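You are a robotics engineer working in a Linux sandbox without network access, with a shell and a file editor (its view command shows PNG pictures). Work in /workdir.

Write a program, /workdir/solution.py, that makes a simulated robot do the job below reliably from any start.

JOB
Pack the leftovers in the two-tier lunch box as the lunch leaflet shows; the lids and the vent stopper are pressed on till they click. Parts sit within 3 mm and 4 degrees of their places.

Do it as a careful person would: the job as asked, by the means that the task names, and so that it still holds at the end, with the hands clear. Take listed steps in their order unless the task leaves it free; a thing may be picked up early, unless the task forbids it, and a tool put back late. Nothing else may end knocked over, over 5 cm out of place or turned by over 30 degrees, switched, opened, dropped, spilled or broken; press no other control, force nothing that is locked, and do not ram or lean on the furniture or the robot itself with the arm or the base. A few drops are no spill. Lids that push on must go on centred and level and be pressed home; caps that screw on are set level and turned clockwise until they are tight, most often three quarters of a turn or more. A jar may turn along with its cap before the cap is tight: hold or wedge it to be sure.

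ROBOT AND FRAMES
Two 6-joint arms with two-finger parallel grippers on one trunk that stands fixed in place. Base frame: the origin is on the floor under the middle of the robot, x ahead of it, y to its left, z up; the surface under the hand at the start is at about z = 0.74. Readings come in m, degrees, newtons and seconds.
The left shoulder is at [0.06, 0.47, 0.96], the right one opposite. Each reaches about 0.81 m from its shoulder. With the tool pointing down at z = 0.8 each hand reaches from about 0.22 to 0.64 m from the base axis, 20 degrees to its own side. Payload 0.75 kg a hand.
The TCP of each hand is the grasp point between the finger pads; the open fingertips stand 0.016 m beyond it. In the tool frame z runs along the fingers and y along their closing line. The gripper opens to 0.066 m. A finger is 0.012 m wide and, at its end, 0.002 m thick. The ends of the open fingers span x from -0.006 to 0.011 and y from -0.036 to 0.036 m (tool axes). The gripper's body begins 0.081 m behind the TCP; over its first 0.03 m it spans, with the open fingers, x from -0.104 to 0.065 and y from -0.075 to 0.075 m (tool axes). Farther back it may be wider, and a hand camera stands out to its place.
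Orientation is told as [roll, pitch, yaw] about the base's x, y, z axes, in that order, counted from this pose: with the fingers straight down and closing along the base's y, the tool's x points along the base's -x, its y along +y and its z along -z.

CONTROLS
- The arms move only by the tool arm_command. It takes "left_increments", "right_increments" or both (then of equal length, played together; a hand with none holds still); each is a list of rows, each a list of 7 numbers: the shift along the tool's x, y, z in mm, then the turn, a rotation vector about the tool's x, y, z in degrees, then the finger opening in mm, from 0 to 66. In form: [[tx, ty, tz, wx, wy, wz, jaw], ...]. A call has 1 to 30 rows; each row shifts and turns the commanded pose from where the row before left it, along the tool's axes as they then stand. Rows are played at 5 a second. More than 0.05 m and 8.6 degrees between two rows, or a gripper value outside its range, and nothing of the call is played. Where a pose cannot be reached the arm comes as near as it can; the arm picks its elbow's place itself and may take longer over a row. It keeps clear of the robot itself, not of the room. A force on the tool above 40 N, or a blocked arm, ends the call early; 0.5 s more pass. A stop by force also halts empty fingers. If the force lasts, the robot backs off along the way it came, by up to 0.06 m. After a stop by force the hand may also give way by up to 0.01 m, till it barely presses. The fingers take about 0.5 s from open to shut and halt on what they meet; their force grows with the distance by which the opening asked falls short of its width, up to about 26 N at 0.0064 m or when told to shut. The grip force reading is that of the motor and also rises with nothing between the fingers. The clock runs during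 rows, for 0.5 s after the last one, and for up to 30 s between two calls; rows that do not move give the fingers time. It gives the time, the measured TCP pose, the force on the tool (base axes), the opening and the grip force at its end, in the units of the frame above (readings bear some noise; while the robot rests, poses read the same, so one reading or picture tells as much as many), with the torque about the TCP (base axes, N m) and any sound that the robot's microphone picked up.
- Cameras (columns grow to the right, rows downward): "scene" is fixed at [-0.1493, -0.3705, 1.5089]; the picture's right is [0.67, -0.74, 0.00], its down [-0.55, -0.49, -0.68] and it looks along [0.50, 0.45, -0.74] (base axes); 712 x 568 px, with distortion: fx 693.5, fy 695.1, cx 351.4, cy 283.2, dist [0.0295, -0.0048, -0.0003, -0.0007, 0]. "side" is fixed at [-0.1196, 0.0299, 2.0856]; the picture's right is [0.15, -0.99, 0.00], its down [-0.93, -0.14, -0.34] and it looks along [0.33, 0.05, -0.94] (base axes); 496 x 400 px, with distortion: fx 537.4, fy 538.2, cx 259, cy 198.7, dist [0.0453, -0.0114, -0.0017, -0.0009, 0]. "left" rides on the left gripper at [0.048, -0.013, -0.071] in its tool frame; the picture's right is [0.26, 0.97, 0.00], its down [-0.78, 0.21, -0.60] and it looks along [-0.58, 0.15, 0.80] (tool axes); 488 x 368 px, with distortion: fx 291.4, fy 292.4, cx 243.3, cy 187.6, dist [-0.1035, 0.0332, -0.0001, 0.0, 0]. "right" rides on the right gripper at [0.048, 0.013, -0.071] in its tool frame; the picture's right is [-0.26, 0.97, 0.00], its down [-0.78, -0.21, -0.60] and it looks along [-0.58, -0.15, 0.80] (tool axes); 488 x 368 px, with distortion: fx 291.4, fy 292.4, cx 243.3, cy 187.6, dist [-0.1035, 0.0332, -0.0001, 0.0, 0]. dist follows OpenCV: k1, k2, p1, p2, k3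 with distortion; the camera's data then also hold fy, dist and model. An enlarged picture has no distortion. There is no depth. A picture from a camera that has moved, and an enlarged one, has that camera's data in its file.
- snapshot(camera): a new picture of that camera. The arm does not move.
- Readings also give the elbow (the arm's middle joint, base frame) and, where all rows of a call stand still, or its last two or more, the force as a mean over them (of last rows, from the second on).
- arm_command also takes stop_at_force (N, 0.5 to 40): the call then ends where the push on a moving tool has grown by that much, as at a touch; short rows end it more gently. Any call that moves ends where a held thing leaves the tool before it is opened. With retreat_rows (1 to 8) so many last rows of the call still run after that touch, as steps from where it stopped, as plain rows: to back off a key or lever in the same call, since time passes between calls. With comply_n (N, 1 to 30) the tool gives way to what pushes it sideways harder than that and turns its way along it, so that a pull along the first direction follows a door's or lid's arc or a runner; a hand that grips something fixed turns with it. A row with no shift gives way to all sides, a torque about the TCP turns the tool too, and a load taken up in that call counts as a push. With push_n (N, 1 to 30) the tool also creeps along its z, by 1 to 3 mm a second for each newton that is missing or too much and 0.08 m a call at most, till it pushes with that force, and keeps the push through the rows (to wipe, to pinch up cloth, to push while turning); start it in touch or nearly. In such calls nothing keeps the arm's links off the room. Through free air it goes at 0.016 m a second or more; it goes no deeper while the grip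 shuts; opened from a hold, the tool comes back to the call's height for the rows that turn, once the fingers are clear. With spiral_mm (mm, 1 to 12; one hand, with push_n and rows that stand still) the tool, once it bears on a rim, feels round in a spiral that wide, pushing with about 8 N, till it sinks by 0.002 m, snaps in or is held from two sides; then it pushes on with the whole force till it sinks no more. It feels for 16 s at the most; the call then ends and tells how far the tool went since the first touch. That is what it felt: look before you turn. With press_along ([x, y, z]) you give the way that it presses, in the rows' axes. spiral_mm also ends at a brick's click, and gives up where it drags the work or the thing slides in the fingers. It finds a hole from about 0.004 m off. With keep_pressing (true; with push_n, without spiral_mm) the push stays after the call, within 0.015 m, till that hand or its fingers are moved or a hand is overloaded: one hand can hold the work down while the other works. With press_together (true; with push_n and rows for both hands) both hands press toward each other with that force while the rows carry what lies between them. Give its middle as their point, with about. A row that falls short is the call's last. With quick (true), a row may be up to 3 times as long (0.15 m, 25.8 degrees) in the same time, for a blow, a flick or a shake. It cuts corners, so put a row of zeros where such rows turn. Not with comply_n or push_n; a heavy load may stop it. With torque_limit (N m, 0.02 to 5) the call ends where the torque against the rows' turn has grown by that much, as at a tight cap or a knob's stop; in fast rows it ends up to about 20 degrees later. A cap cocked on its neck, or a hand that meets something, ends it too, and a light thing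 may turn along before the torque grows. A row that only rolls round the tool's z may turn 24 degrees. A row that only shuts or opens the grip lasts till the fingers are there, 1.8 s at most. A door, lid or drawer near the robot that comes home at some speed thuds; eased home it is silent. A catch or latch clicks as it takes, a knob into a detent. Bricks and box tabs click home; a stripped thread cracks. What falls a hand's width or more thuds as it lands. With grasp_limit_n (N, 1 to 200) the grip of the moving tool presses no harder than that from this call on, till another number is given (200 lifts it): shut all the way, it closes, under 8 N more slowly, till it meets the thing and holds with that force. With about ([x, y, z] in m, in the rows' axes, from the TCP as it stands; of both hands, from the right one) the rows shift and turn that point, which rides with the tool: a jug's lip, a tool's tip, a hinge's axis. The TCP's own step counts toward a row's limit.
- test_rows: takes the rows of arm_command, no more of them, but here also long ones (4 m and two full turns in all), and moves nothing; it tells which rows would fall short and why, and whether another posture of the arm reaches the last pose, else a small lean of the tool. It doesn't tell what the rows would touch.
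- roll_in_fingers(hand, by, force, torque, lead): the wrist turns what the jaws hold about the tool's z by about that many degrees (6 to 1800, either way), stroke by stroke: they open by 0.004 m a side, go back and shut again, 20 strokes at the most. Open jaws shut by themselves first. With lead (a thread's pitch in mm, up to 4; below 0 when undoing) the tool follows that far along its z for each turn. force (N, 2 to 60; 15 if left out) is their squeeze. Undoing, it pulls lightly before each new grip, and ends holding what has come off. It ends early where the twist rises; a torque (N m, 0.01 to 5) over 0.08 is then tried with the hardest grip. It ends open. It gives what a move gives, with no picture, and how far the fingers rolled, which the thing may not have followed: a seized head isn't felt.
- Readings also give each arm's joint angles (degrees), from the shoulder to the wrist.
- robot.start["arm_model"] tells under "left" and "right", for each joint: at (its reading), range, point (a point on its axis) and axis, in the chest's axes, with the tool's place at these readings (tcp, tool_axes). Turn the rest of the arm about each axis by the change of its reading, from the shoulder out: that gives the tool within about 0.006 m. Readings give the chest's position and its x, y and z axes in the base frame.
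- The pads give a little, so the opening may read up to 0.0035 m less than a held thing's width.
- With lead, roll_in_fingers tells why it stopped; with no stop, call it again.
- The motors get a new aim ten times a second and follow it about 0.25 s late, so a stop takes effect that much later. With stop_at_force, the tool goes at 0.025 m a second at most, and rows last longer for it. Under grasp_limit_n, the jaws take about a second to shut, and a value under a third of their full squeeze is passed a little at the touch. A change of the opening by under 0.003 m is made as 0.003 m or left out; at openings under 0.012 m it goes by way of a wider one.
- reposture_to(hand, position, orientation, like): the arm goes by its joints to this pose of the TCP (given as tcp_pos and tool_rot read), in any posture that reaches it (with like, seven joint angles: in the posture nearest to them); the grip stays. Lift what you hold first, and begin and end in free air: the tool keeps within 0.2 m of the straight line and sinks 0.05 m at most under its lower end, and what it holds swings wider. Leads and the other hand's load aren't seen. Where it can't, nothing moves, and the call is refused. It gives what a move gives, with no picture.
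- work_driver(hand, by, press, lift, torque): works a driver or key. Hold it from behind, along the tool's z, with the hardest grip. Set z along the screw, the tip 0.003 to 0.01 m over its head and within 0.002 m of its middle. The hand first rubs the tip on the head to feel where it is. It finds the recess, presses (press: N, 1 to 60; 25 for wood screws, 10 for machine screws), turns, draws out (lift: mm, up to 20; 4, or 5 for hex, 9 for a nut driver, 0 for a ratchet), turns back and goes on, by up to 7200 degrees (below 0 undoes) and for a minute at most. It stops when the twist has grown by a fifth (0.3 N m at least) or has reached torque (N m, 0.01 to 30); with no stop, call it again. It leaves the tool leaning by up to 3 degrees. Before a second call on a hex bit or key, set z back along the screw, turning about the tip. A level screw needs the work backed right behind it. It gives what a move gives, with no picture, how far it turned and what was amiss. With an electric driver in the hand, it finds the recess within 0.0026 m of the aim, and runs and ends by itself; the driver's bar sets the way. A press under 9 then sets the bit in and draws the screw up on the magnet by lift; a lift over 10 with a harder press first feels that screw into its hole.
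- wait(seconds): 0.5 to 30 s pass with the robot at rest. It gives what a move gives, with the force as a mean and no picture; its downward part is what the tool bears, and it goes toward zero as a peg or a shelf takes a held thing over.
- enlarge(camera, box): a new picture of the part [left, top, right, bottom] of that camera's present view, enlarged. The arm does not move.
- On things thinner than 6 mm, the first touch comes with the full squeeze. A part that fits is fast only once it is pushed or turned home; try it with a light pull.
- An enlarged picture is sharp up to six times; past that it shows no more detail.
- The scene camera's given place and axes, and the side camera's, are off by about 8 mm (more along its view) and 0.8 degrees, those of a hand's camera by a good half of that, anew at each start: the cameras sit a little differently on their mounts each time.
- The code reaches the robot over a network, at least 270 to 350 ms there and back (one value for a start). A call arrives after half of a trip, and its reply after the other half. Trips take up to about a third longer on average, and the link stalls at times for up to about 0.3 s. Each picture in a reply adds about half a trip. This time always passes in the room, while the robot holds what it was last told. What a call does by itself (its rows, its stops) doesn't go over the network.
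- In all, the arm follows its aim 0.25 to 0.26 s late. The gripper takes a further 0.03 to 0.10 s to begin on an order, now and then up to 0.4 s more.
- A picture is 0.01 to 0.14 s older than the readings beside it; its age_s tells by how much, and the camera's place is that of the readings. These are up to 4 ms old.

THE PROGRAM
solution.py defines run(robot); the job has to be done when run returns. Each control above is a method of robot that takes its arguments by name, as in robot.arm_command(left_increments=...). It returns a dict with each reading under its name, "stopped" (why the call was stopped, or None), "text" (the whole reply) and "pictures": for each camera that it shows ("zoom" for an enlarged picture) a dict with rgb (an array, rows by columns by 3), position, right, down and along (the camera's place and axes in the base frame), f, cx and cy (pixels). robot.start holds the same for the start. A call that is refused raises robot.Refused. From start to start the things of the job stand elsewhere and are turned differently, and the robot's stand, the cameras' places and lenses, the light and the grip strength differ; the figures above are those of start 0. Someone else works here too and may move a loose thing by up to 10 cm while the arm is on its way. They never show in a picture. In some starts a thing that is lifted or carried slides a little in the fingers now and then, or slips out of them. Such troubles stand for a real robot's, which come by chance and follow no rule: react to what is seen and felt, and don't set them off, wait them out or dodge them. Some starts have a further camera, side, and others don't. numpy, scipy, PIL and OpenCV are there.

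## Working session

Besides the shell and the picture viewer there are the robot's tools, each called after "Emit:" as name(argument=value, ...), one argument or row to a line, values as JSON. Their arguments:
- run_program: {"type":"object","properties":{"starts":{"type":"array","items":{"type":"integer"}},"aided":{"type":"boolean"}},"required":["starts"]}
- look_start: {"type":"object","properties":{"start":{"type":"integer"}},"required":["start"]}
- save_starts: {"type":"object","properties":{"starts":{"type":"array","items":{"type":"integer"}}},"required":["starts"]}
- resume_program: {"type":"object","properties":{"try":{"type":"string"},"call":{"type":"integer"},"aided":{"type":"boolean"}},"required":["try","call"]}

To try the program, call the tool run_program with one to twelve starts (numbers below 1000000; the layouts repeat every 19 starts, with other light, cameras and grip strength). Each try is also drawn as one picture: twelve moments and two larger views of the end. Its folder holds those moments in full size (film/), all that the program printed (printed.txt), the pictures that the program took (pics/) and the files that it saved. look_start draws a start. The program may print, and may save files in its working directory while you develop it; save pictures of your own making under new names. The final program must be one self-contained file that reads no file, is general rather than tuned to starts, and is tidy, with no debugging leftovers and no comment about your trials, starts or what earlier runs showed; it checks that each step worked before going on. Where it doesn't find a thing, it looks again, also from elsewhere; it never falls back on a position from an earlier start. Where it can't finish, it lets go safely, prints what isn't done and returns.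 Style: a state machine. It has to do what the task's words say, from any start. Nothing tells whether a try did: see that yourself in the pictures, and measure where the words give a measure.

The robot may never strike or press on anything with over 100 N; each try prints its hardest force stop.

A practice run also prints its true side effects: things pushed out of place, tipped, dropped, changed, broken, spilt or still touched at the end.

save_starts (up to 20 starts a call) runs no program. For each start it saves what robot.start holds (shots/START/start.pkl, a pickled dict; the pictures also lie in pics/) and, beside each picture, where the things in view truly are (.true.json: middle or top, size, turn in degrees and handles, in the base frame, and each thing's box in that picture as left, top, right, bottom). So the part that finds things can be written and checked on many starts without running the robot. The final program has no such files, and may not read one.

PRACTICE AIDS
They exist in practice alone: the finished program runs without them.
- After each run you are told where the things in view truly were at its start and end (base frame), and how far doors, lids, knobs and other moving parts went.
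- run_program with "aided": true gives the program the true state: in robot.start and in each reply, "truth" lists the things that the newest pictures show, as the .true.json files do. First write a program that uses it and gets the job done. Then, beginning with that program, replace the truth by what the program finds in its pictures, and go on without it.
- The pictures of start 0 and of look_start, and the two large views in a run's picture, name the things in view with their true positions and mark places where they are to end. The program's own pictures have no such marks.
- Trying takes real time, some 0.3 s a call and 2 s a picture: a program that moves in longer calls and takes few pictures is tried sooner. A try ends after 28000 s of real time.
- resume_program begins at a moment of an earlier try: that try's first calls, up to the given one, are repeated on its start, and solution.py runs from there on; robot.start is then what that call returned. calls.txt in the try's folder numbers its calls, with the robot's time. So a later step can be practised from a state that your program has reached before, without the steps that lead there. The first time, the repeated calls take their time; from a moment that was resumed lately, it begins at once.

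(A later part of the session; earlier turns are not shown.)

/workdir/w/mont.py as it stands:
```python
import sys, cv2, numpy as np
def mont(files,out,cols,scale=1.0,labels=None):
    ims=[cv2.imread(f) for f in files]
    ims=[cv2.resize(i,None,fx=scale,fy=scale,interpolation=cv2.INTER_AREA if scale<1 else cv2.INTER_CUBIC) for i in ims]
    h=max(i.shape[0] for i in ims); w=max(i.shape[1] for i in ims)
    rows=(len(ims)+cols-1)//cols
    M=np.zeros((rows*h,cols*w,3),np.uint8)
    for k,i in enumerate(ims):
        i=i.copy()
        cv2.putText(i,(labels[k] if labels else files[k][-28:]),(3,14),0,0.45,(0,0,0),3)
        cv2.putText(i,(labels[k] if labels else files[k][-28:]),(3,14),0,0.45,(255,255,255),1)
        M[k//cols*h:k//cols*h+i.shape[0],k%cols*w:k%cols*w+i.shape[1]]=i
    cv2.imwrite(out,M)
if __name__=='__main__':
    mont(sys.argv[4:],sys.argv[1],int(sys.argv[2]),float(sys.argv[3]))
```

View /workdir/w/a.png

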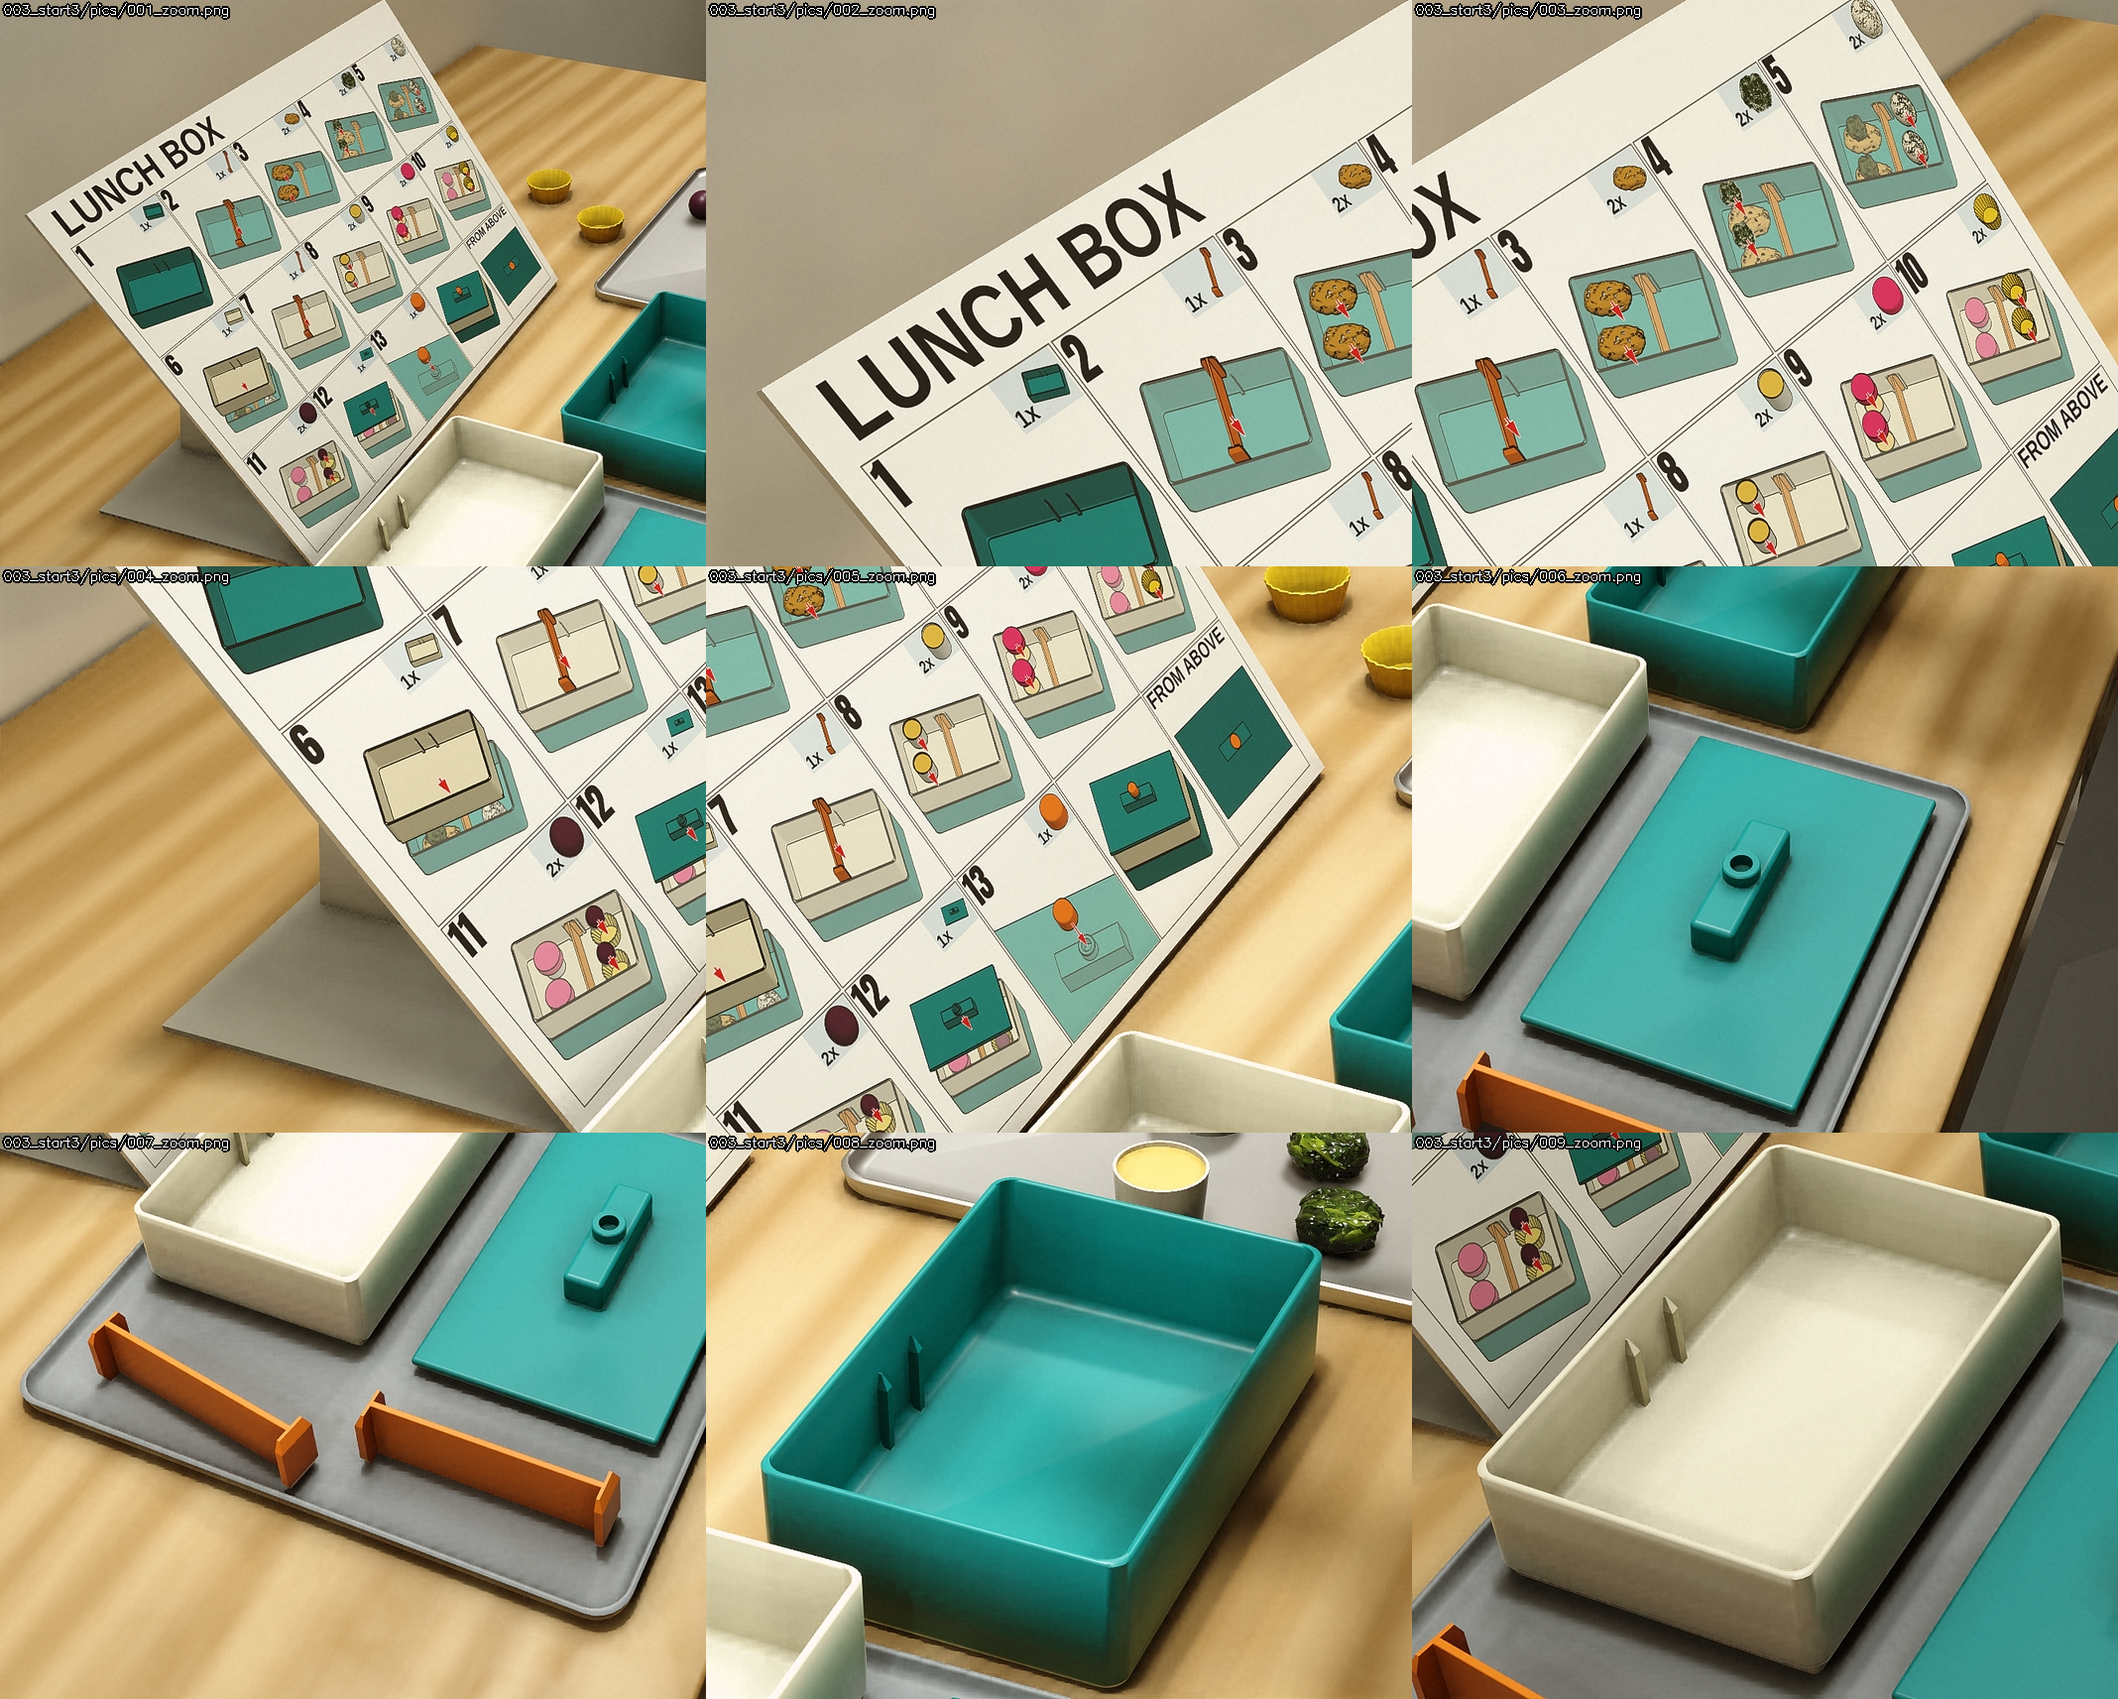

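View /workdir/runs/003_start3/film.png

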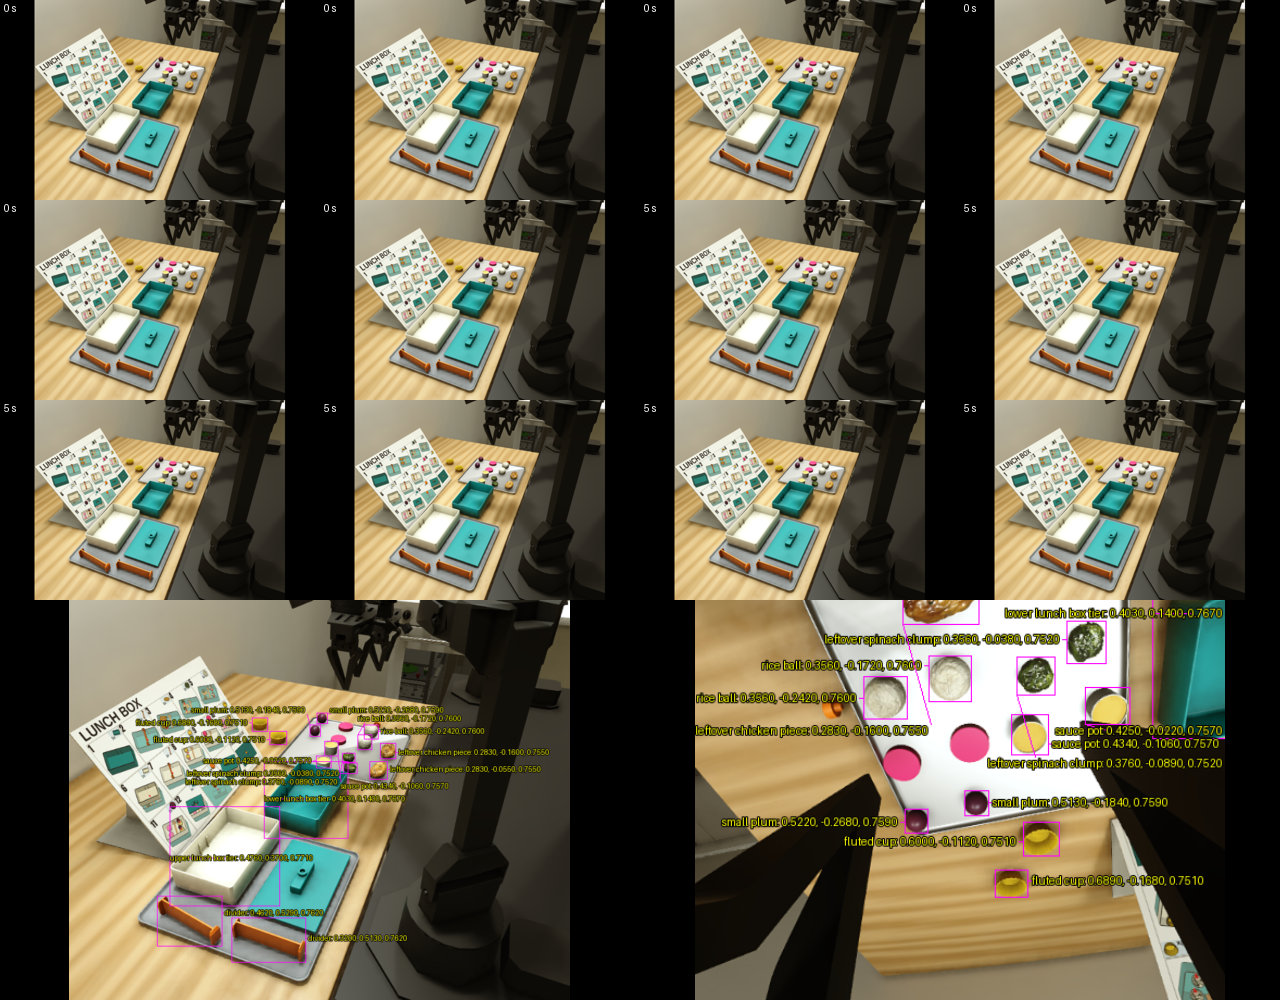

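```bash
cd /workdir; python3 -c "
import pickle,numpy as np
np.set_printoptions(precision=3,suppress=True,linewidth=200)
for s in range(19):
    d=pickle.load(open(f'shots/{s}/start.pkl','rb'))
    P=d['pictures']
    print(s,d['chest position'],d['arm_model']['left']['point'][1],[ (c,P[c]['position'].round(2).tolist(),P[c]['f'],P[c]['rgb'].shape[:2]) for c in ('scene','side')],P['left']['f'],P['left']['rgb'].shape[:2],P['left']['dist'][:2],P['right']['f'])
"; python3 w/mont.py w/a.png 4 1 shots/{0,1,2,3,4,5,9,11}/pics/000_side.png
```

```text
0 [0.0001, -0.0001, 0.9599] [0.06, 0.47, 0.0] [('scene', [-0.15, -0.37, 1.51], 693.5, (568, 712)), ('side', [-0.12, 0.03, 2.09], 537.4, (400, 496))] 291.4 (368, 488) [-0.103  0.033] 291.4
1 [0.0001, -0.0001, 0.9599] [0.06, 0.47, 0.0] [('scene', [0.44, 0.89, 1.36], 635.6, (568, 712)), ('side', [-0.07, -0.14, 2.12], 537.4, (400, 496))] 291.4 (368, 488) [-0.103  0.033] 291.4
2 [0.0001, 0.0, 0.9599] [0.06, 0.47, 0.0] [('scene', [0.78, -0.32, 1.65], 550.8, (568, 712)), ('side', [0.01, 0.06, 1.84], 425.9, (400, 496))] 291.4 (368, 488) [-0.103  0.033] 291.4
3 [-0.0001, -0.0, 0.9601] [0.06, 0.47, 0.0] [('scene', [0.11, 0.87, 1.37], 599.9, (568, 712)), ('side', [0.59, 0.41, 1.79], 345.2, (400, 496))] 291.4 (368, 488) [-0.103  0.033] 291.4
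4 [-0.0002, -0.0, 0.9599] [0.06, 0.47, 0.0] [('scene', [0.6, -0.58, 1.57], 613.7, (568, 712)), ('side', [-0.12, -1.06, 2.1], 537.4, (400, 496))] 291.4 (368, 488) [-0.103  0.033] 291.4
5 [-0.0, -0.0, 0.96] [0.06, 0.47, 0.0] [('scene', [-0.21, -0.43, 1.39], 720.1, (568, 712)), ('side', [0.53, 0.08, 1.79], 464.7, (400, 496))] 291.4 (368, 488) [-0.103  0.033] 291.4
6 [0.0001, -0.0001, 0.9601] [0.06, 0.47, 0.0] [('scene', [0.81, -0.14, 1.61], 631.3, (568, 712)), ('side', [0.03, 0.22, 1.76], 431.7, (400, 496))] 291.4 (368, 488) [-0.103  0.033] 291.4
7 [0.0, -0.0001, 0.9601] [0.06, 0.47, 0.0] [('scene', [0.79, -0.04, 1.67], 655.3, (568, 712)), ('side', [0.07, 0.4, 1.78], 409.7, (400, 496))] 291.4 (368, 488) [-0.103  0.033] 291.4
8 [-0.0001, 0.0001, 0.96] [0.06, 0.47, 0.0] [('scene', [0.61, -0.59, 1.48], 588.7, (568, 712)), ('side', [-0.34, 0.97, 1.57], 537.4, (400, 496))] 291.4 (368, 488) [-0.103  0.033] 291.4
9 [-0.0002, 0.0, 0.96] [0.06, 0.47, 0.0] [('scene', [0.42, -0.72, 1.38], 624.1, (568, 712)), ('side', [-0.06, -1.33, 1.75], 537.4, (400, 496))] 291.4 (368, 488) [-0.103  0.033] 291.4
10 [-0.0, -0.0001, 0.96] [0.06, 0.47, 0.0] [('scene', [0.66, -0.4, 1.61], 567.1, (568, 712)), ('side', [-0.05, 0.24, 2.09], 537.4, (400, 496))] 291.4 (368, 488) [-0.103  0.033] 291.4
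11 [-0.0001, 0.0001, 0.9601] [0.06, 0.47, 0.0] [('scene', [0.82, -0.29, 1.66], 619.2, (568, 712)), ('side', [-0.08, -0.5, 1.94], 537.4, (400, 496))] 291.4 (368, 488) [-0.103  0.033] 291.4
12 [-0.0001, -0.0, 0.9598] [0.06, 0.47, 0.0] [('scene', [-0.11, -0.35, 1.61], 650.6, (568, 712)), ('side', [-0.07, 0.48, 1.58], 365.2, (400, 496))] 291.4 (368, 488) [-0.103  0.033] 291.4
13 [0.0, 0.0, 0.9599] [0.06, 0.47, 0.0] [('scene', [-0.19, -0.45, 1.4], 718.5, (568, 712)), ('side', [-0.08, 0.4, 2.09], 537.4, (400, 496))] 291.4 (368, 488) [-0.103  0.033] 291.4
14 [0.0, -0.0, 0.9599] [0.06, 0.47, 0.0] [('scene', [0.8, 0.86, 1.77], 762.8, (568, 712)), ('side', [0.02, 0.07, 1.8], 424.1, (400, 496))] 291.4 (368, 488) [-0.103  0.033] 291.4
15 [-0.0001, 0.0, 0.9599] [0.06, 0.47, 0.0] [('scene', [-0.1, -0.41, 1.6], 642.9, (568, 712)), ('side', [0.04, 0.16, 1.77], 429.5, (400, 496))] 291.4 (368, 488) [-0.103  0.033] 291.4
16 [-0.0001, 0.0, 0.96] [0.06, 0.47, 0.0] [('scene', [0.23, 0.94, 1.38], 629.1, (568, 712)), ('side', [0.18, 0.47, 1.76], 357.9, (400, 496))] 291.4 (368, 488) [-0.103  0.033] 291.4
17 [0.0001, -0.0, 0.9598] [0.06, 0.47, 0.0] [('scene', [0.73, -0.52, 1.92], 762.8, (568, 712)), ('side', [-0.09, 0.77, 1.92], 532.2, (400, 496))] 291.4 (368, 488) [-0.103  0.033] 291.4
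18 [0.0, 0.0002, 0.96] [0.06, 0.47, 0.0] [('scene', [-0.25, -0.48, 1.42], 715.0, (568, 712)), ('side', [0.12, 0.19, 1.82], 449.4, (400, 496))] 291.4 (368, 488) [-0.103  0.033] 291.4
```

View /workdir/w/a.png

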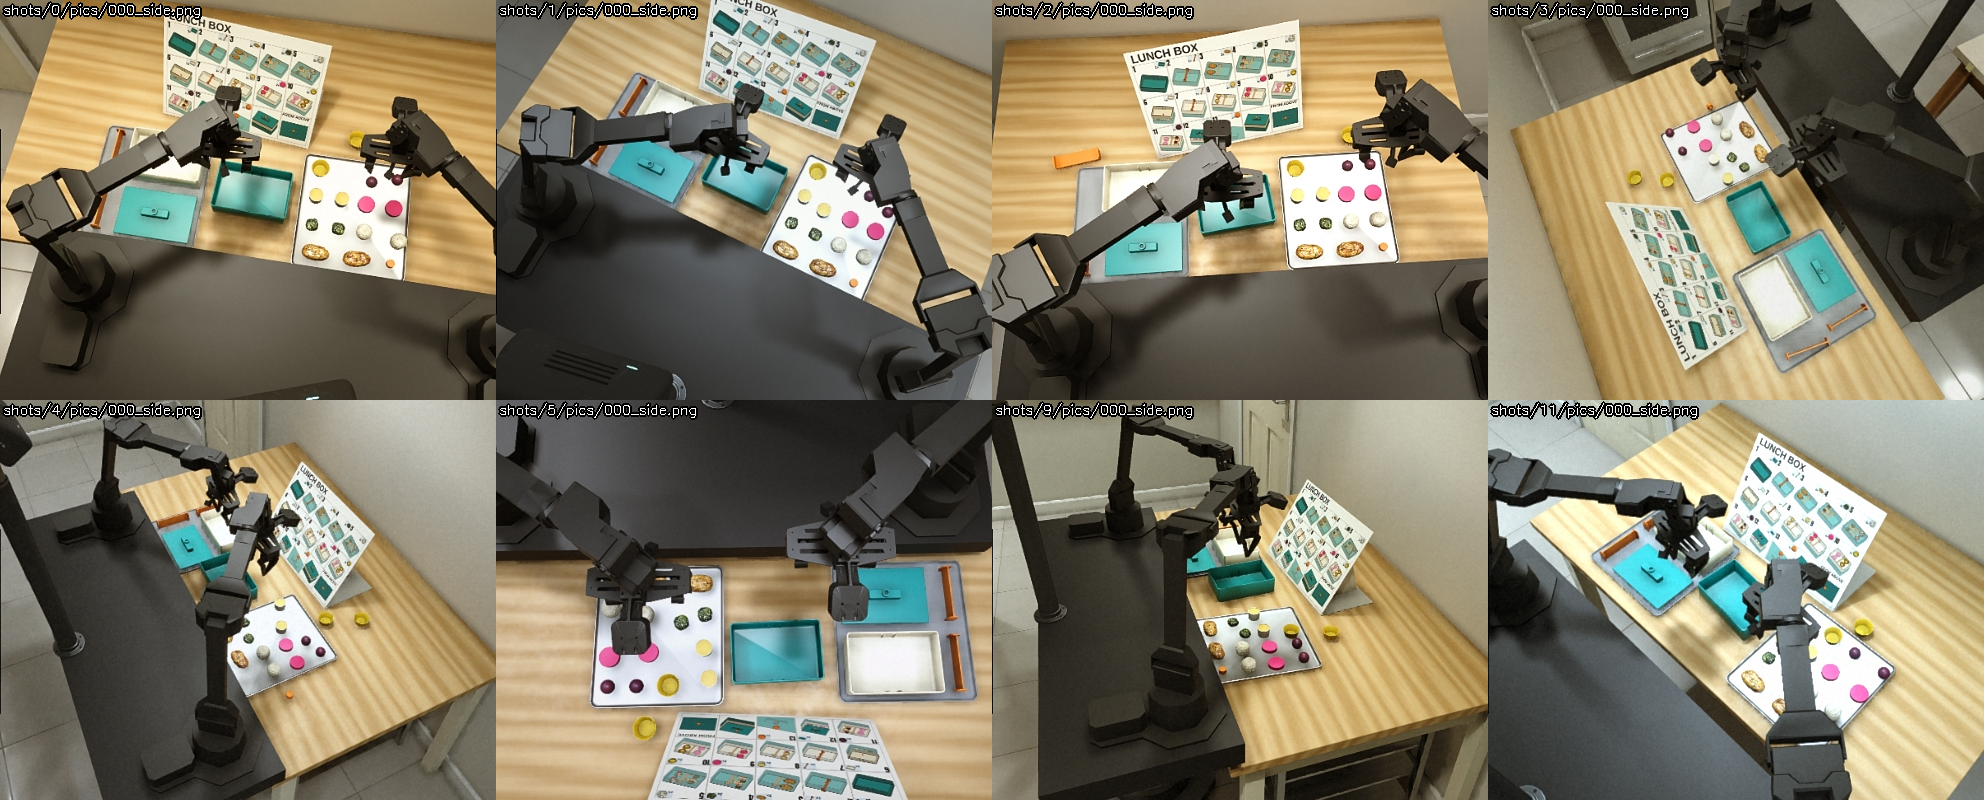

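```bash
cd /workdir; cat > solution.py <<'E'
import numpy as np, cv2, pickle, time
from scipy.spatial.transform import Rotation as Rot
R0=np.diag([-1.,1,-1])
def Rof(rpy): return Rot.from_euler('xyz',rpy,degrees=True).as_matrix()@R0
def show(r,h='left'):
    print(r['time_s'],r[h+'_tcp_pos'],r[h+'_tool_rot'],r[h+'_ft_force'],r[h+'_finger_gap'],r[h+'_gripper_force'],r[h+'_joint angles'],r['stopped'],list(r['pictures']),round(time.time()-T0,1))
T0=time.time()
def run(robot):
    r=robot.start; show(r)
    r=robot.arm_command(left_increments=[[0,0,0,0,0,0,66]]); show(r); print(r['text']); print(r.keys())
    r=robot.arm_command(left_increments=[[0,0,0,0,0,0,66]]); show(r)
    r=robot.arm_command(left_increments=[[-25,0,10,0,0,0,66]]*4); show(r)
    r=robot.arm_command(left_increments=[[0,0,0,0,0,0,66]]); show(r)
    r=robot.wait(seconds=1); show(r); print(r['text'])
    for i in range(4):
        r=robot.arm_command(left_increments=[[1,0,0,0,0,0,66]]); show(r)
    for i in range(4):
        r=robot.arm_command(left_increments=[[0,1,0,0,0,0,66]]); show(r)
    for i in range(4):
        r=robot.arm_command(left_increments=[[0,0,-1,0,0,0,66]]); show(r)
    r=robot.snapshot(camera='left'); print(r['text'],r.keys(),time.time()-T0)
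    r=robot.test_rows(left_increments=[[-300,0,0,0,0,0,66],[-300,0,0,0,0,0,66]]); print(r['text'],r.keys())
    r=robot.reposture_to(hand='left',position=[0.4,0.17,1.05],orientation=[0,-20,0]); show(r); print(r['text'])
    r=robot.snapshot(camera='left')
    r=robot.arm_command(left_increments=[[0,0,0,0,0,0,0]]); show(r)
    r=robot.enlarge(camera='left',box=[200,100,320,190]); print(r['text'],r.keys(),time.time()-T0)
E
```

```text
(no output)
```

Emit:
run_program(
  starts=[0],
  aided=true,
)

```text
start 0: the program ran to its end; ended at 23 s after 23 calls; force stops 0; side effects: none; picture: runs/004_start0/film.png
truly, at the start (base frame, m): lower lunch box tier middle [0.365, 0.129, 0.767], turned -92.0 degrees; upper lunch box tier middle [0.426, 0.37, 0.771], turned -90.0 degrees; divider middle [0.27, 0.513, 0.762], turned -90.0 degrees; leftover chicken piece middle [0.233, -0.055, 0.755], turned -95.0 degrees; leftover spinach clump middle [0.306, -0.038, 0.752], turned -90.0 degrees; rice ball middle [0.306, -0.172, 0.76], turned -90.0 degrees; sauce pot middle [0.384, -0.038, 0.757], turned -90.0 degrees; fluted cup middle [0.463, -0.04, 0.755], turned -90.0 degrees; small plum middle [0.446, -0.179, 0.759], turned 1.0 degrees; divider middle [0.426, 0.513, 0.762], turned -90.0 degrees; leftover chicken piece middle [0.233, -0.16, 0.755], turned -85.0 degrees; leftover spinach clump middle [0.306, -0.106, 0.752], turned -10.0 degrees; rice ball middle [0.294, -0.26, 0.76], turned 44.0 degrees; sauce pot middle [0.384, -0.106, 0.757], turned -90.0 degrees; fluted cup middle [0.565, -0.13, 0.751], turned -6.0 degrees; small plum middle [0.463, -0.246, 0.759], turned -90.0 degrees
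truly, at the end (base frame, m): lower lunch box tier middle [0.365, 0.129, 0.767], turned -92.0 degrees; upper lunch box tier middle [0.426, 0.37, 0.771], turned -90.0 degrees; divider middle [0.27, 0.513, 0.762], turned -90.0 degrees; leftover chicken piece middle [0.233, -0.055, 0.755], turned -95.0 degrees; leftover spinach clump middle [0.306, -0.038, 0.752], turned -90.0 degrees; rice ball middle [0.306, -0.172, 0.76], turned -90.0 degrees; sauce pot middle [0.384, -0.038, 0.757], turned -90.0 degrees; fluted cup middle [0.463, -0.04, 0.755], turned -90.0 degrees; small plum middle [0.446, -0.179, 0.759], turned 1.0 degrees; divider middle [0.426, 0.513, 0.762], turned -90.0 degrees; leftover chicken piece middle [0.233, -0.16, 0.755], turned -85.0 degrees; leftover spinach clump middle [0.306, -0.106, 0.752], turned -10.0 degrees; rice ball middle [0.294, -0.26, 0.76], turned 44.0 degrees; sauce pot middle [0.384, -0.106, 0.757], turned -90.0 degrees; fluted cup middle [0.565, -0.13, 0.751], turned -6.0 degrees; small plum middle [0.463, -0.246, 0.759], turned -90.0 degrees
 19.8, 0.0, 69.7, 0.0, 91.4, 40.4] None [] 6.9
11.5 [0.4054, 0.1752, 1.0242] [0.7, 0.8, -0.1] [4.4, -3.2, 3.1] 0.066 0.0 [40.5, 19.8, 0.0, 69.9, 0.0, 91.4, 40.4] None [] 7.6
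12.5 [0.4051, 0.1754, 1.0237] [0.7, 0.8, -0.1] [4.2, -3.4, 3.5] 0.066 0.1 [40.5, 19.8, 0.0, 70.0, 0.0, 91.4, 40.4] None [] 8.6
13.6 [0.4049, 0.1754, 1.0229] [0.7, 0.9, -0.1] [5.1, -4.3, 4.0] 0.066 0.0 [40.5, 19.8, 0.0, 70.1, 0.0, 91.3, 40.4] None [] 9.3
14.6 [0.4047, 0.1767, 1.0212] [0.9, 1.0, -0.1] [4.5, -5.5, 2.4] 0.066 0.2 [40.4, 19.8, 0.0, 70.5, 0.0, 91.2, 40.3] None [] 9.9
15.6 [0.4047, 0.1768, 1.0211] [0.9, 1.0, 0.0] [5.4, -3.9, 1.5] 0.066 0.0 [40.4, 19.8, 0.0, 70.5, 0.0, 91.2, 40.3] None [] 10.6
16.6 [0.4047, 0.1769, 1.021] [0.9, 1.1, 0.0] [3.1, -2.5, 0.8] 0.066 0.2 [40.4, 19.7, 0.0, 70.5, 0.0, 91.2, 40.3] None [] 11.2
17.7 [0.4047, 0.177, 1.0211] [0.9, 1.1, 0.0] [1.0, -0.9, -1.0] 0.066 0.0 [40.4, 19.7, 0.0, 70.5, 0.0, 91.2, 40.3] None [] 12.3
18.7 [0.4046, 0.1773, 1.0215] [1.0, 1.2, 0.0] [-1.5, 1.6, -2.5] 0.066 0.0 [40.3, 19.7, 0.0, 70.5, 0.0, 91.3, 40.3] None [] 12.9
taken dict_keys(['stopped', 'text', 'taken', 'truth', 'pictures']) 13.764289617538452
left hand would fall short: row 1, 2 (row 1: the arm is stretched; short by 0.189 m and 0.0 degrees; no clear posture reaches the last pose from here) dict_keys(['stopped', 'text', 'left hand would fall short', 'truth', 'pictures'])
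20.8 [0.402, 0.1687, 1.0328] [1.8, -18.0, -0.6] [6.4, -5.5, 2.7] 0.066 0.0 [47.5, 11.1, 0.0, 82.7, -14.7, 75.5, 49.5] None [] 14.9
time_s: 20.8
left_tcp_pos: [0.402, 0.1687, 1.0328]
left_tool_rot: [1.8, -18.0, -0.6]
left_ft_force: [6.4, -5.5, 2.7]
left_moment: [0.13, 0.14, 0.05]
left_finger_gap: 0.066
left_gripper_force: 0.0
left_joint angles: [47.5, 11.1, 0.0, 82.7, -14.7, 75.5, 49.5]
left_elbow: [0.1381, 0.3839, 1.2429]
right_tcp_pos: [0.3805, -0.1728, 0.9904]
right_tool_rot: [-0.6, 0.5, 0.1]
right_ft_force: [1.0, -1.3, -0.2]
right_moment: [0.06, -0.07, 0.02]
right_finger_gap: 0.066
right_gripper_force: 0.2
right_joint angles: [42.9, 16.6, 0.0, 81.2, -0.1, 83.1, 42.7]
right_elbow: [0.164, -0.373, 1.2311]
chest position: [0.0001, -0.0001, 0.9599]
chest axes: [[1.0, 0.0, 0.0], [0.0, 1.0, 0.0], [0.0, 0.0, 1.0]]
22.8 [0.402, 0.1689, 1.0328] [1.8, -18.1, -0.6] [4.6, -5.1, 2.5] 0.0 18.5 [47.6, 11.0, 0.0, 82.9, -14.9, 75.3, 49.6] None [] 16.6
4.01 times; it has an f, cx and cy of its own dict_keys(['stopped', 'text', '4.01 times; it has an f, cx and cy of its own', 'truth', 'pictures']) 17.839125394821167
```

```bash
cd /workdir; d=$(ls -d runs/* | tail -1); cat $d/printed.txt; ls $d/pics/*.png; cat $d/calls.txt
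```

```text
0.0 [0.3088, 0.1739, 1.0652] [0.6, 0.4, 0.0] [0.5, 0.2, 0.2] 0.066 0.1 [49.9, 5.8, 0.0, 81.9, 0.0, 93.1, 49.9] None ['scene', 'right', 'left', 'side'] 0.0
0.9 [0.3088, 0.1739, 1.0653] [0.6, 0.4, 0.0] [-0.5, 1.2, -0.8] 0.066 0.0 [49.9, 5.8, 0.0, 81.8, 0.0, 93.1, 49.9] None [] 0.6
time_s: 0.9
left_tcp_pos: [0.3088, 0.1739, 1.0653]
left_tool_rot: [0.6, 0.4, 0.0]
left_ft_force: [-0.5, 1.2, -0.8]
left_mean force: [-0.94, 1.45, -1.53]
left_moment: [-0.1, -0.11, -0.02]
left_finger_gap: 0.066
left_gripper_force: 0.0
left_joint angles: [49.9, 5.8, 0.0, 81.8, 0.0, 93.1, 49.9]
left_elbow: [0.117, 0.4019, 1.2531]
right_tcp_pos: [0.3802, -0.1732, 0.9897]
right_tool_rot: [-0.6, 0.5, 0.1]
right_ft_force: [-3.1, -3.1, -1.2]
right_mean force: [-2.62, -2.46, -1.94]
right_moment: [0.16, -0.09, -0.01]
right_finger_gap: 0.066
right_gripper_force: 0.0
right_joint angles: [42.9, 16.5, 0.0, 81.4, -0.1, 82.9, 42.7]
right_elbow: [0.164, -0.373, 1.2311]
left joints allow a turn about the tool's z of: [220.0, -120.0]
chest position: [0.0001, -0.0001, 0.9599]
chest axes: [[1.0, 0.0, 0.0], [0.0, 1.0, 0.0], [0.0, 0.0, 1.0]]
dict_keys(['stopped', 'text', 'time_s', 'left_tcp_pos', 'left_tool_rot', 'left_ft_force', 'left_mean force', 'left_moment', 'left_finger_gap', 'left_gripper_force', 'left_joint angles', 'left_elbow', 'right_tcp_pos', 'right_tool_rot', 'right_ft_force', 'right_mean force', 'right_moment', 'right_finger_gap', 'right_gripper_force', 'right_joint angles', 'right_elbow', "left joints allow a turn about the tool's z of", 'chest position', 'chest axes', 'truth', 'pictures'])
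1.9 [0.3088, 0.1739, 1.0653] [0.6, 0.4, 0.0] [-0.8, 1.1, -1.6] 0.066 0.0 [49.9, 5.8, 0.0, 81.8, 0.0, 93.1, 49.9] None [] 1.3
3.6 [0.4047, 0.1759, 1.0272] [0.6, 0.7, -0.1] [-7.0, 5.7, -2.9] 0.066 0.1 [40.5, 19.6, 0.0, 69.6, 0.0, 91.8, 40.4] None [] 2.2
4.6 [0.4059, 0.1755, 1.0274] [0.6, 0.6, -0.1] [-6.5, 4.7, -3.0] 0.066 0.0 [40.4, 19.7, 0.0, 69.4, 0.0, 91.8, 40.3] None [] 2.9
6.4 [0.4063, 0.1753, 1.0276] [0.5, 0.6, 0.0] [-5.9, 4.6, -3.5] 0.066 0.0 [40.4, 19.8, 0.0, 69.3, 0.0, 91.8, 40.3] None [] 3.9
time_s: 6.4
left_tcp_pos: [0.4063, 0.1753, 1.0276]
left_tool_rot: [0.5, 0.6, 0.0]
left_ft_force: [-5.9, 4.6, -3.5]
left_mean force: [-5.91, 4.65, -2.63]
left_moment: [0.05, 0.07, 0.02]
left_finger_gap: 0.066
left_gripper_force: 0.0
left_joint angles: [40.4, 19.8, 0.0, 69.3, 0.0, 91.8, 40.3]
left_elbow: [0.1798, 0.368, 1.2219]
right_tcp_pos: [0.3804, -0.1729, 0.9901]
right_tool_rot: [-0.6, 0.5, 0.1]
right_ft_force: [-2.3, -1.6, -0.2]
right_mean force: [-1.67, -1.59, -0.86]
right_moment: [0.07, -0.08, 0.01]
right_finger_gap: 0.066
right_gripper_force: 0.0
right_joint angles: [42.9, 16.5, 0.0, 81.3, -0.1, 83.0, 42.7]
right_elbow: [0.164, -0.373, 1.2311]
chest position: [0.0001, -0.0001, 0.9599]
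chest axes: [[1.0, 0.0, 0.0], [0.0, 1.0, 0.0], [0.0, 0.0, 1.0]]
7.4 [0.4066, 0.1753, 1.0277] [0.5, 0.6, 0.0] [-2.1, 1.4, 0.4] 0.066 0.1 [40.4, 19.8, 0.0, 69.2, 0.0, 91.8, 40.3] None [] 5.0
8.4 [0.4069, 0.1751, 1.0275] [0.4, 0.5, 0.0] [2.2, -2.1, 2.5] 0.066 0.0 [40.4, 19.8, 0.0, 69.2, 0.0, 91.6, 40.3] None [] 5.6
9.5 [0.4067, 0.1752, 1.0267] [0.4, 0.5, 0.0] [3.5, -2.3, 4.3] 0.066 0.1 [40.4, 19.8, 0.0, 69.4, 0.0, 91.5, 40.3] None [] 6.2
10.5 [0.4057, 0.175, 1.0251] [0.6, 0.6, -0.1] [4.5, -2.2, 3.3] 0.066 0.1 [40.5, 19.8, 0.0, 69.7, 0.0, 91.4, 40.4] None [] 6.9
11.5 [0.4054, 0.1752, 1.0242] [0.7, 0.8, -0.1] [4.4, -3.2, 3.1] 0.066 0.0 [40.5, 19.8, 0.0, 69.9, 0.0, 91.4, 40.4] None [] 7.6
12.5 [0.4051, 0.1754, 1.0237] [0.7, 0.8, -0.1] [4.2, -3.4, 3.5] 0.066 0.1 [40.5, 19.8, 0.0, 70.0, 0.0, 91.4, 40.4] None [] 8.6
13.6 [0.4049, 0.1754, 1.0229] [0.7, 0.9, -0.1] [5.1, -4.3, 4.0] 0.066 0.0 [40.5, 19.8, 0.0, 70.1, 0.0, 91.3, 40.4] None [] 9.3
14.6 [0.4047, 0.1767, 1.0212] [0.9, 1.0, -0.1] [4.5, -5.5, 2.4] 0.066 0.2 [40.4, 19.8, 0.0, 70.5, 0.0, 91.2, 40.3] None [] 9.9
15.6 [0.4047, 0.1768, 1.0211] [0.9, 1.0, 0.0] [5.4, -3.9, 1.5] 0.066 0.0 [40.4, 19.8, 0.0, 70.5, 0.0, 91.2, 40.3] None [] 10.6
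16.6 [0.4047, 0.1769, 1.021] [0.9, 1.1, 0.0] [3.1, -2.5, 0.8] 0.066 0.2 [40.4, 19.7, 0.0, 70.5, 0.0, 91.2, 40.3] None [] 11.2
17.7 [0.4047, 0.177, 1.0211] [0.9, 1.1, 0.0] [1.0, -0.9, -1.0] 0.066 0.0 [40.4, 19.7, 0.0, 70.5, 0.0, 91.2, 40.3] None [] 12.3
18.7 [0.4046, 0.1773, 1.0215] [1.0, 1.2, 0.0] [-1.5, 1.6, -2.5] 0.066 0.0 [40.3, 19.7, 0.0, 70.5, 0.0, 91.3, 40.3] None [] 12.9
taken dict_keys(['stopped', 'text', 'taken', 'truth', 'pictures']) 13.764289617538452
left hand would fall short: row 1, 2 (row 1: the arm is stretched; short by 0.189 m and 0.0 degrees; no clear posture reaches the last pose from here) dict_keys(['stopped', 'text', 'left hand would fall short', 'truth', 'pictures'])
20.8 [0.402, 0.1687, 1.0328] [1.8, -18.0, -0.6] [6.4, -5.5, 2.7] 0.066 0.0 [47.5, 11.1, 0.0, 82.7, -14.7, 75.5, 49.5] None [] 14.9
time_s: 20.8
left_tcp_pos: [0.402, 0.1687, 1.0328]
left_tool_rot: [1.8, -18.0, -0.6]
left_ft_force: [6.4, -5.5, 2.7]
left_moment: [0.13, 0.14, 0.05]
left_finger_gap: 0.066
left_gripper_force: 0.0
left_joint angles: [47.5, 11.1, 0.0, 82.7, -14.7, 75.5, 49.5]
left_elbow: [0.1381, 0.3839, 1.2429]
right_tcp_pos: [0.3805, -0.1728, 0.9904]
right_tool_rot: [-0.6, 0.5, 0.1]
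right_ft_force: [1.0, -1.3, -0.2]
right_moment: [0.06, -0.07, 0.02]
right_finger_gap: 0.066
right_gripper_force: 0.2
right_joint angles: [42.9, 16.6, 0.0, 81.2, -0.1, 83.1, 42.7]
right_elbow: [0.164, -0.373, 1.2311]
chest position: [0.0001, -0.0001, 0.9599]
chest axes: [[1.0, 0.0, 0.0], [0.0, 1.0, 0.0], [0.0, 0.0, 1.0]]
22.8 [0.402, 0.1689, 1.0328] [1.8, -18.1, -0.6] [4.6, -5.1, 2.5] 0.0 18.5 [47.6, 11.0, 0.0, 82.9, -14.9, 75.3, 49.6] None [] 16.6
4.01 times; it has an f, cx and cy of its own dict_keys(['stopped', 'text', '4.01 times; it has an f, cx and cy of its own', 'truth', 'pictures']) 17.839125394821167
runs/004_start0/pics/000_left.png
runs/004_start0/pics/000_right.png
runs/004_start0/pics/000_scene.png
runs/004_start0/pics/000_side.png
runs/004_start0/pics/021_left.png
runs/004_start0/pics/024_left.png
runs/004_start0/pics/027_zoom.png
1 0.9 s arm_command
2 1.9 s arm_command
3 3.6 s arm_command
4 4.6 s arm_command
5 6.4 s wait
6 7.4 s arm_command
7 8.4 s arm_command
8 9.5 s arm_command
9 10.5 s arm_command
10 11.5 s arm_command
11 12.5 s arm_command
12 13.6 s arm_command
13 14.6 s arm_command
14 15.6 s arm_command
15 16.6 s arm_command
16 17.7 s arm_command
17 18.7 s arm_command
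18 19.0 s snapshot
19 19.5 s test_rows
20 20.8 s reposture_to
21 21.2 s snapshot
22 22.8 s arm_command
23 23.1 s enlarge
```

```bash
cd /workdir; python3 w/mont.py w/a.png 3 1.3 runs/004_start0/pics/{021_left,024_left,027_zoom}.png; cat runs/004_start0/pics/024_left.json; cat runs/004_start0/pics/027_zoom.json
```

```text
{"position": [0.3347, 0.1546, 1.0844], "right": [-0.2423, 0.9688, -0.0523], "down": [0.5514, 0.1819, 0.8141], "along": [0.7983, 0.1684, -0.5783], "f": 291.4, "cx": 243.3, "cy": 187.6, "fy": 292.4, "dist": [-0.1035, 0.0332, -0.0001, 0.0, 0], "model": "radial", "age_s": 0.055}{"position": [0.3345, 0.1546, 1.0844], "right": [-0.243, 0.9686, -0.0533], "down": [0.5508, 0.183, 0.8143], "along": [0.7984, 0.1685, -0.578], "f": 1167.7, "cx": 175.4, "cy": 359.1, "age_s": 0.024}
```

View /workdir/w/a.png

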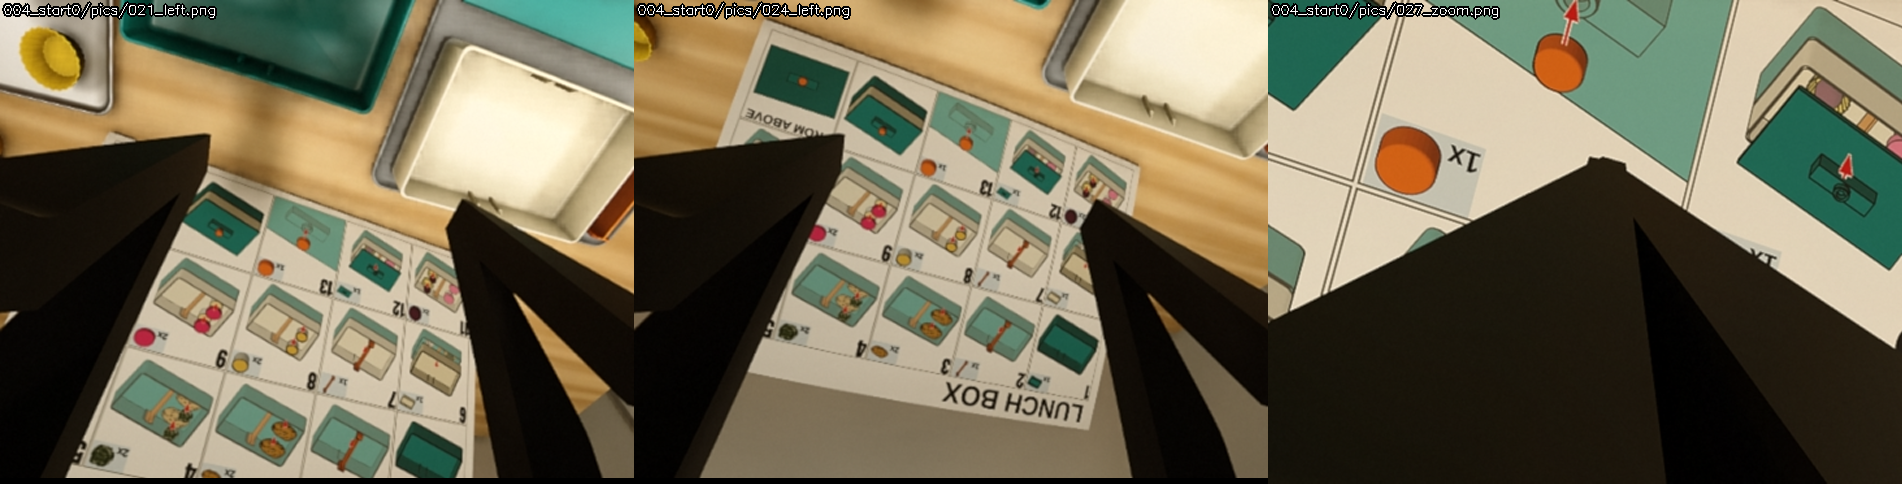

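```bash
cd /workdir; cat > solution.py <<'E'
import numpy as np, cv2, pickle, time
def run(robot):
    for k,(pos,o) in enumerate([([0.43,0.17,1.08],[0,-32,0]),([0.43,0.05,1.08],[0,-32,0]),([0.41,0.17,1.06],[0,-45,0])]):
        r=robot.reposture_to(hand='left',position=pos,orientation=o)
        robot.wait(seconds=3)
        robot.snapshot(camera='left')
        big=np.zeros((368*6,488*6,3),np.uint8)
        for y in range(0,250,58):
            for x in range(90,400,78):
                z=robot.enlarge(camera='left',box=[x,y,x+81,y+61])['pictures']['zoom']
                s=291.4*6/z['f']
                M=np.array([[s,0,243.3*6-s*z['cx']],[0,s,187.6*6-s*z['cy']]])
                w=cv2.warpAffine(z['rgb'],M,(488*6,368*6),flags=cv2.INTER_CUBIC)
                m=cv2.warpAffine(np.full(z['rgb'].shape[:2],255,np.uint8),M,(488*6,368*6),flags=cv2.INTER_NEAREST)
                m=cv2.erode(m,np.ones((5,5)))>0
                big[m]=w[m]
        cv2.imwrite(f'big{k}.png',big[...,::-1])
E
```

```text
(no output)
```

Emit:
run_program(
  starts=[0],
  aided=true,
)

```text
start 0: the program ran to its end; ended at 49 s after 69 calls; force stops 0; side effects: none; picture: runs/005_start0/film.png
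truly, at the start (base frame, m): lower lunch box tier middle [0.365, 0.129, 0.767], turned -92.0 degrees; upper lunch box tier middle [0.426, 0.37, 0.771], turned -90.0 degrees; divider middle [0.27, 0.513, 0.762], turned -90.0 degrees; leftover chicken piece middle [0.233, -0.055, 0.755], turned -95.0 degrees; leftover spinach clump middle [0.306, -0.038, 0.752], turned -90.0 degrees; rice ball middle [0.306, -0.172, 0.76], turned -90.0 degrees; sauce pot middle [0.384, -0.038, 0.757], turned -90.0 degrees; fluted cup middle [0.463, -0.04, 0.755], turned -90.0 degrees; small plum middle [0.446, -0.179, 0.759], turned 1.0 degrees; divider middle [0.426, 0.513, 0.762], turned -90.0 degrees; leftover chicken piece middle [0.233, -0.16, 0.755], turned -85.0 degrees; leftover spinach clump middle [0.306, -0.106, 0.752], turned -10.0 degrees; rice ball middle [0.294, -0.26, 0.76], turned 44.0 degrees; sauce pot middle [0.384, -0.106, 0.757], turned -90.0 degrees; fluted cup middle [0.565, -0.13, 0.751], turned -6.0 degrees; small plum middle [0.463, -0.246, 0.759], turned -90.0 degrees
truly, at the end (base frame, m): lower lunch box tier middle [0.365, 0.129, 0.767], turned -92.0 degrees; upper lunch box tier middle [0.426, 0.37, 0.771], turned -90.0 degrees; divider middle [0.27, 0.513, 0.762], turned -90.0 degrees; leftover chicken piece middle [0.233, -0.055, 0.755], turned -95.0 degrees; leftover spinach clump middle [0.306, -0.038, 0.752], turned -90.0 degrees; rice ball middle [0.306, -0.172, 0.76], turned -90.0 degrees; sauce pot middle [0.384, -0.038, 0.757], turned -90.0 degrees; fluted cup middle [0.463, -0.04, 0.755], turned -90.0 degrees; small plum middle [0.446, -0.179, 0.759], turned 1.0 degrees; divider middle [0.426, 0.513, 0.762], turned -90.0 degrees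; leftover chicken piece middle [0.233, -0.16, 0.755], turned -85.0 degrees; leftover spinach clump middle [0.306, -0.106, 0.752], turned -10.0 degrees; rice ball middle [0.294, -0.26, 0.76], turned 44.0 degrees; sauce pot middle [0.384, -0.106, 0.757], turned -90.0 degrees; fluted cup middle [0.565, -0.13, 0.751], turned -6.0 degrees; small plum middle [0.463, -0.246, 0.759], turned -90.0 degrees
```

```bash
cd /workdir; d=$(ls -d runs/* | tail -1); ls $d; python3 w/mont.py w/a.png 3 0.25 $d/big*.png
```

```text
big0.png
big1.png
big2.png
calls.txt
film
film.png
pics
printed.txt
solution.py
```

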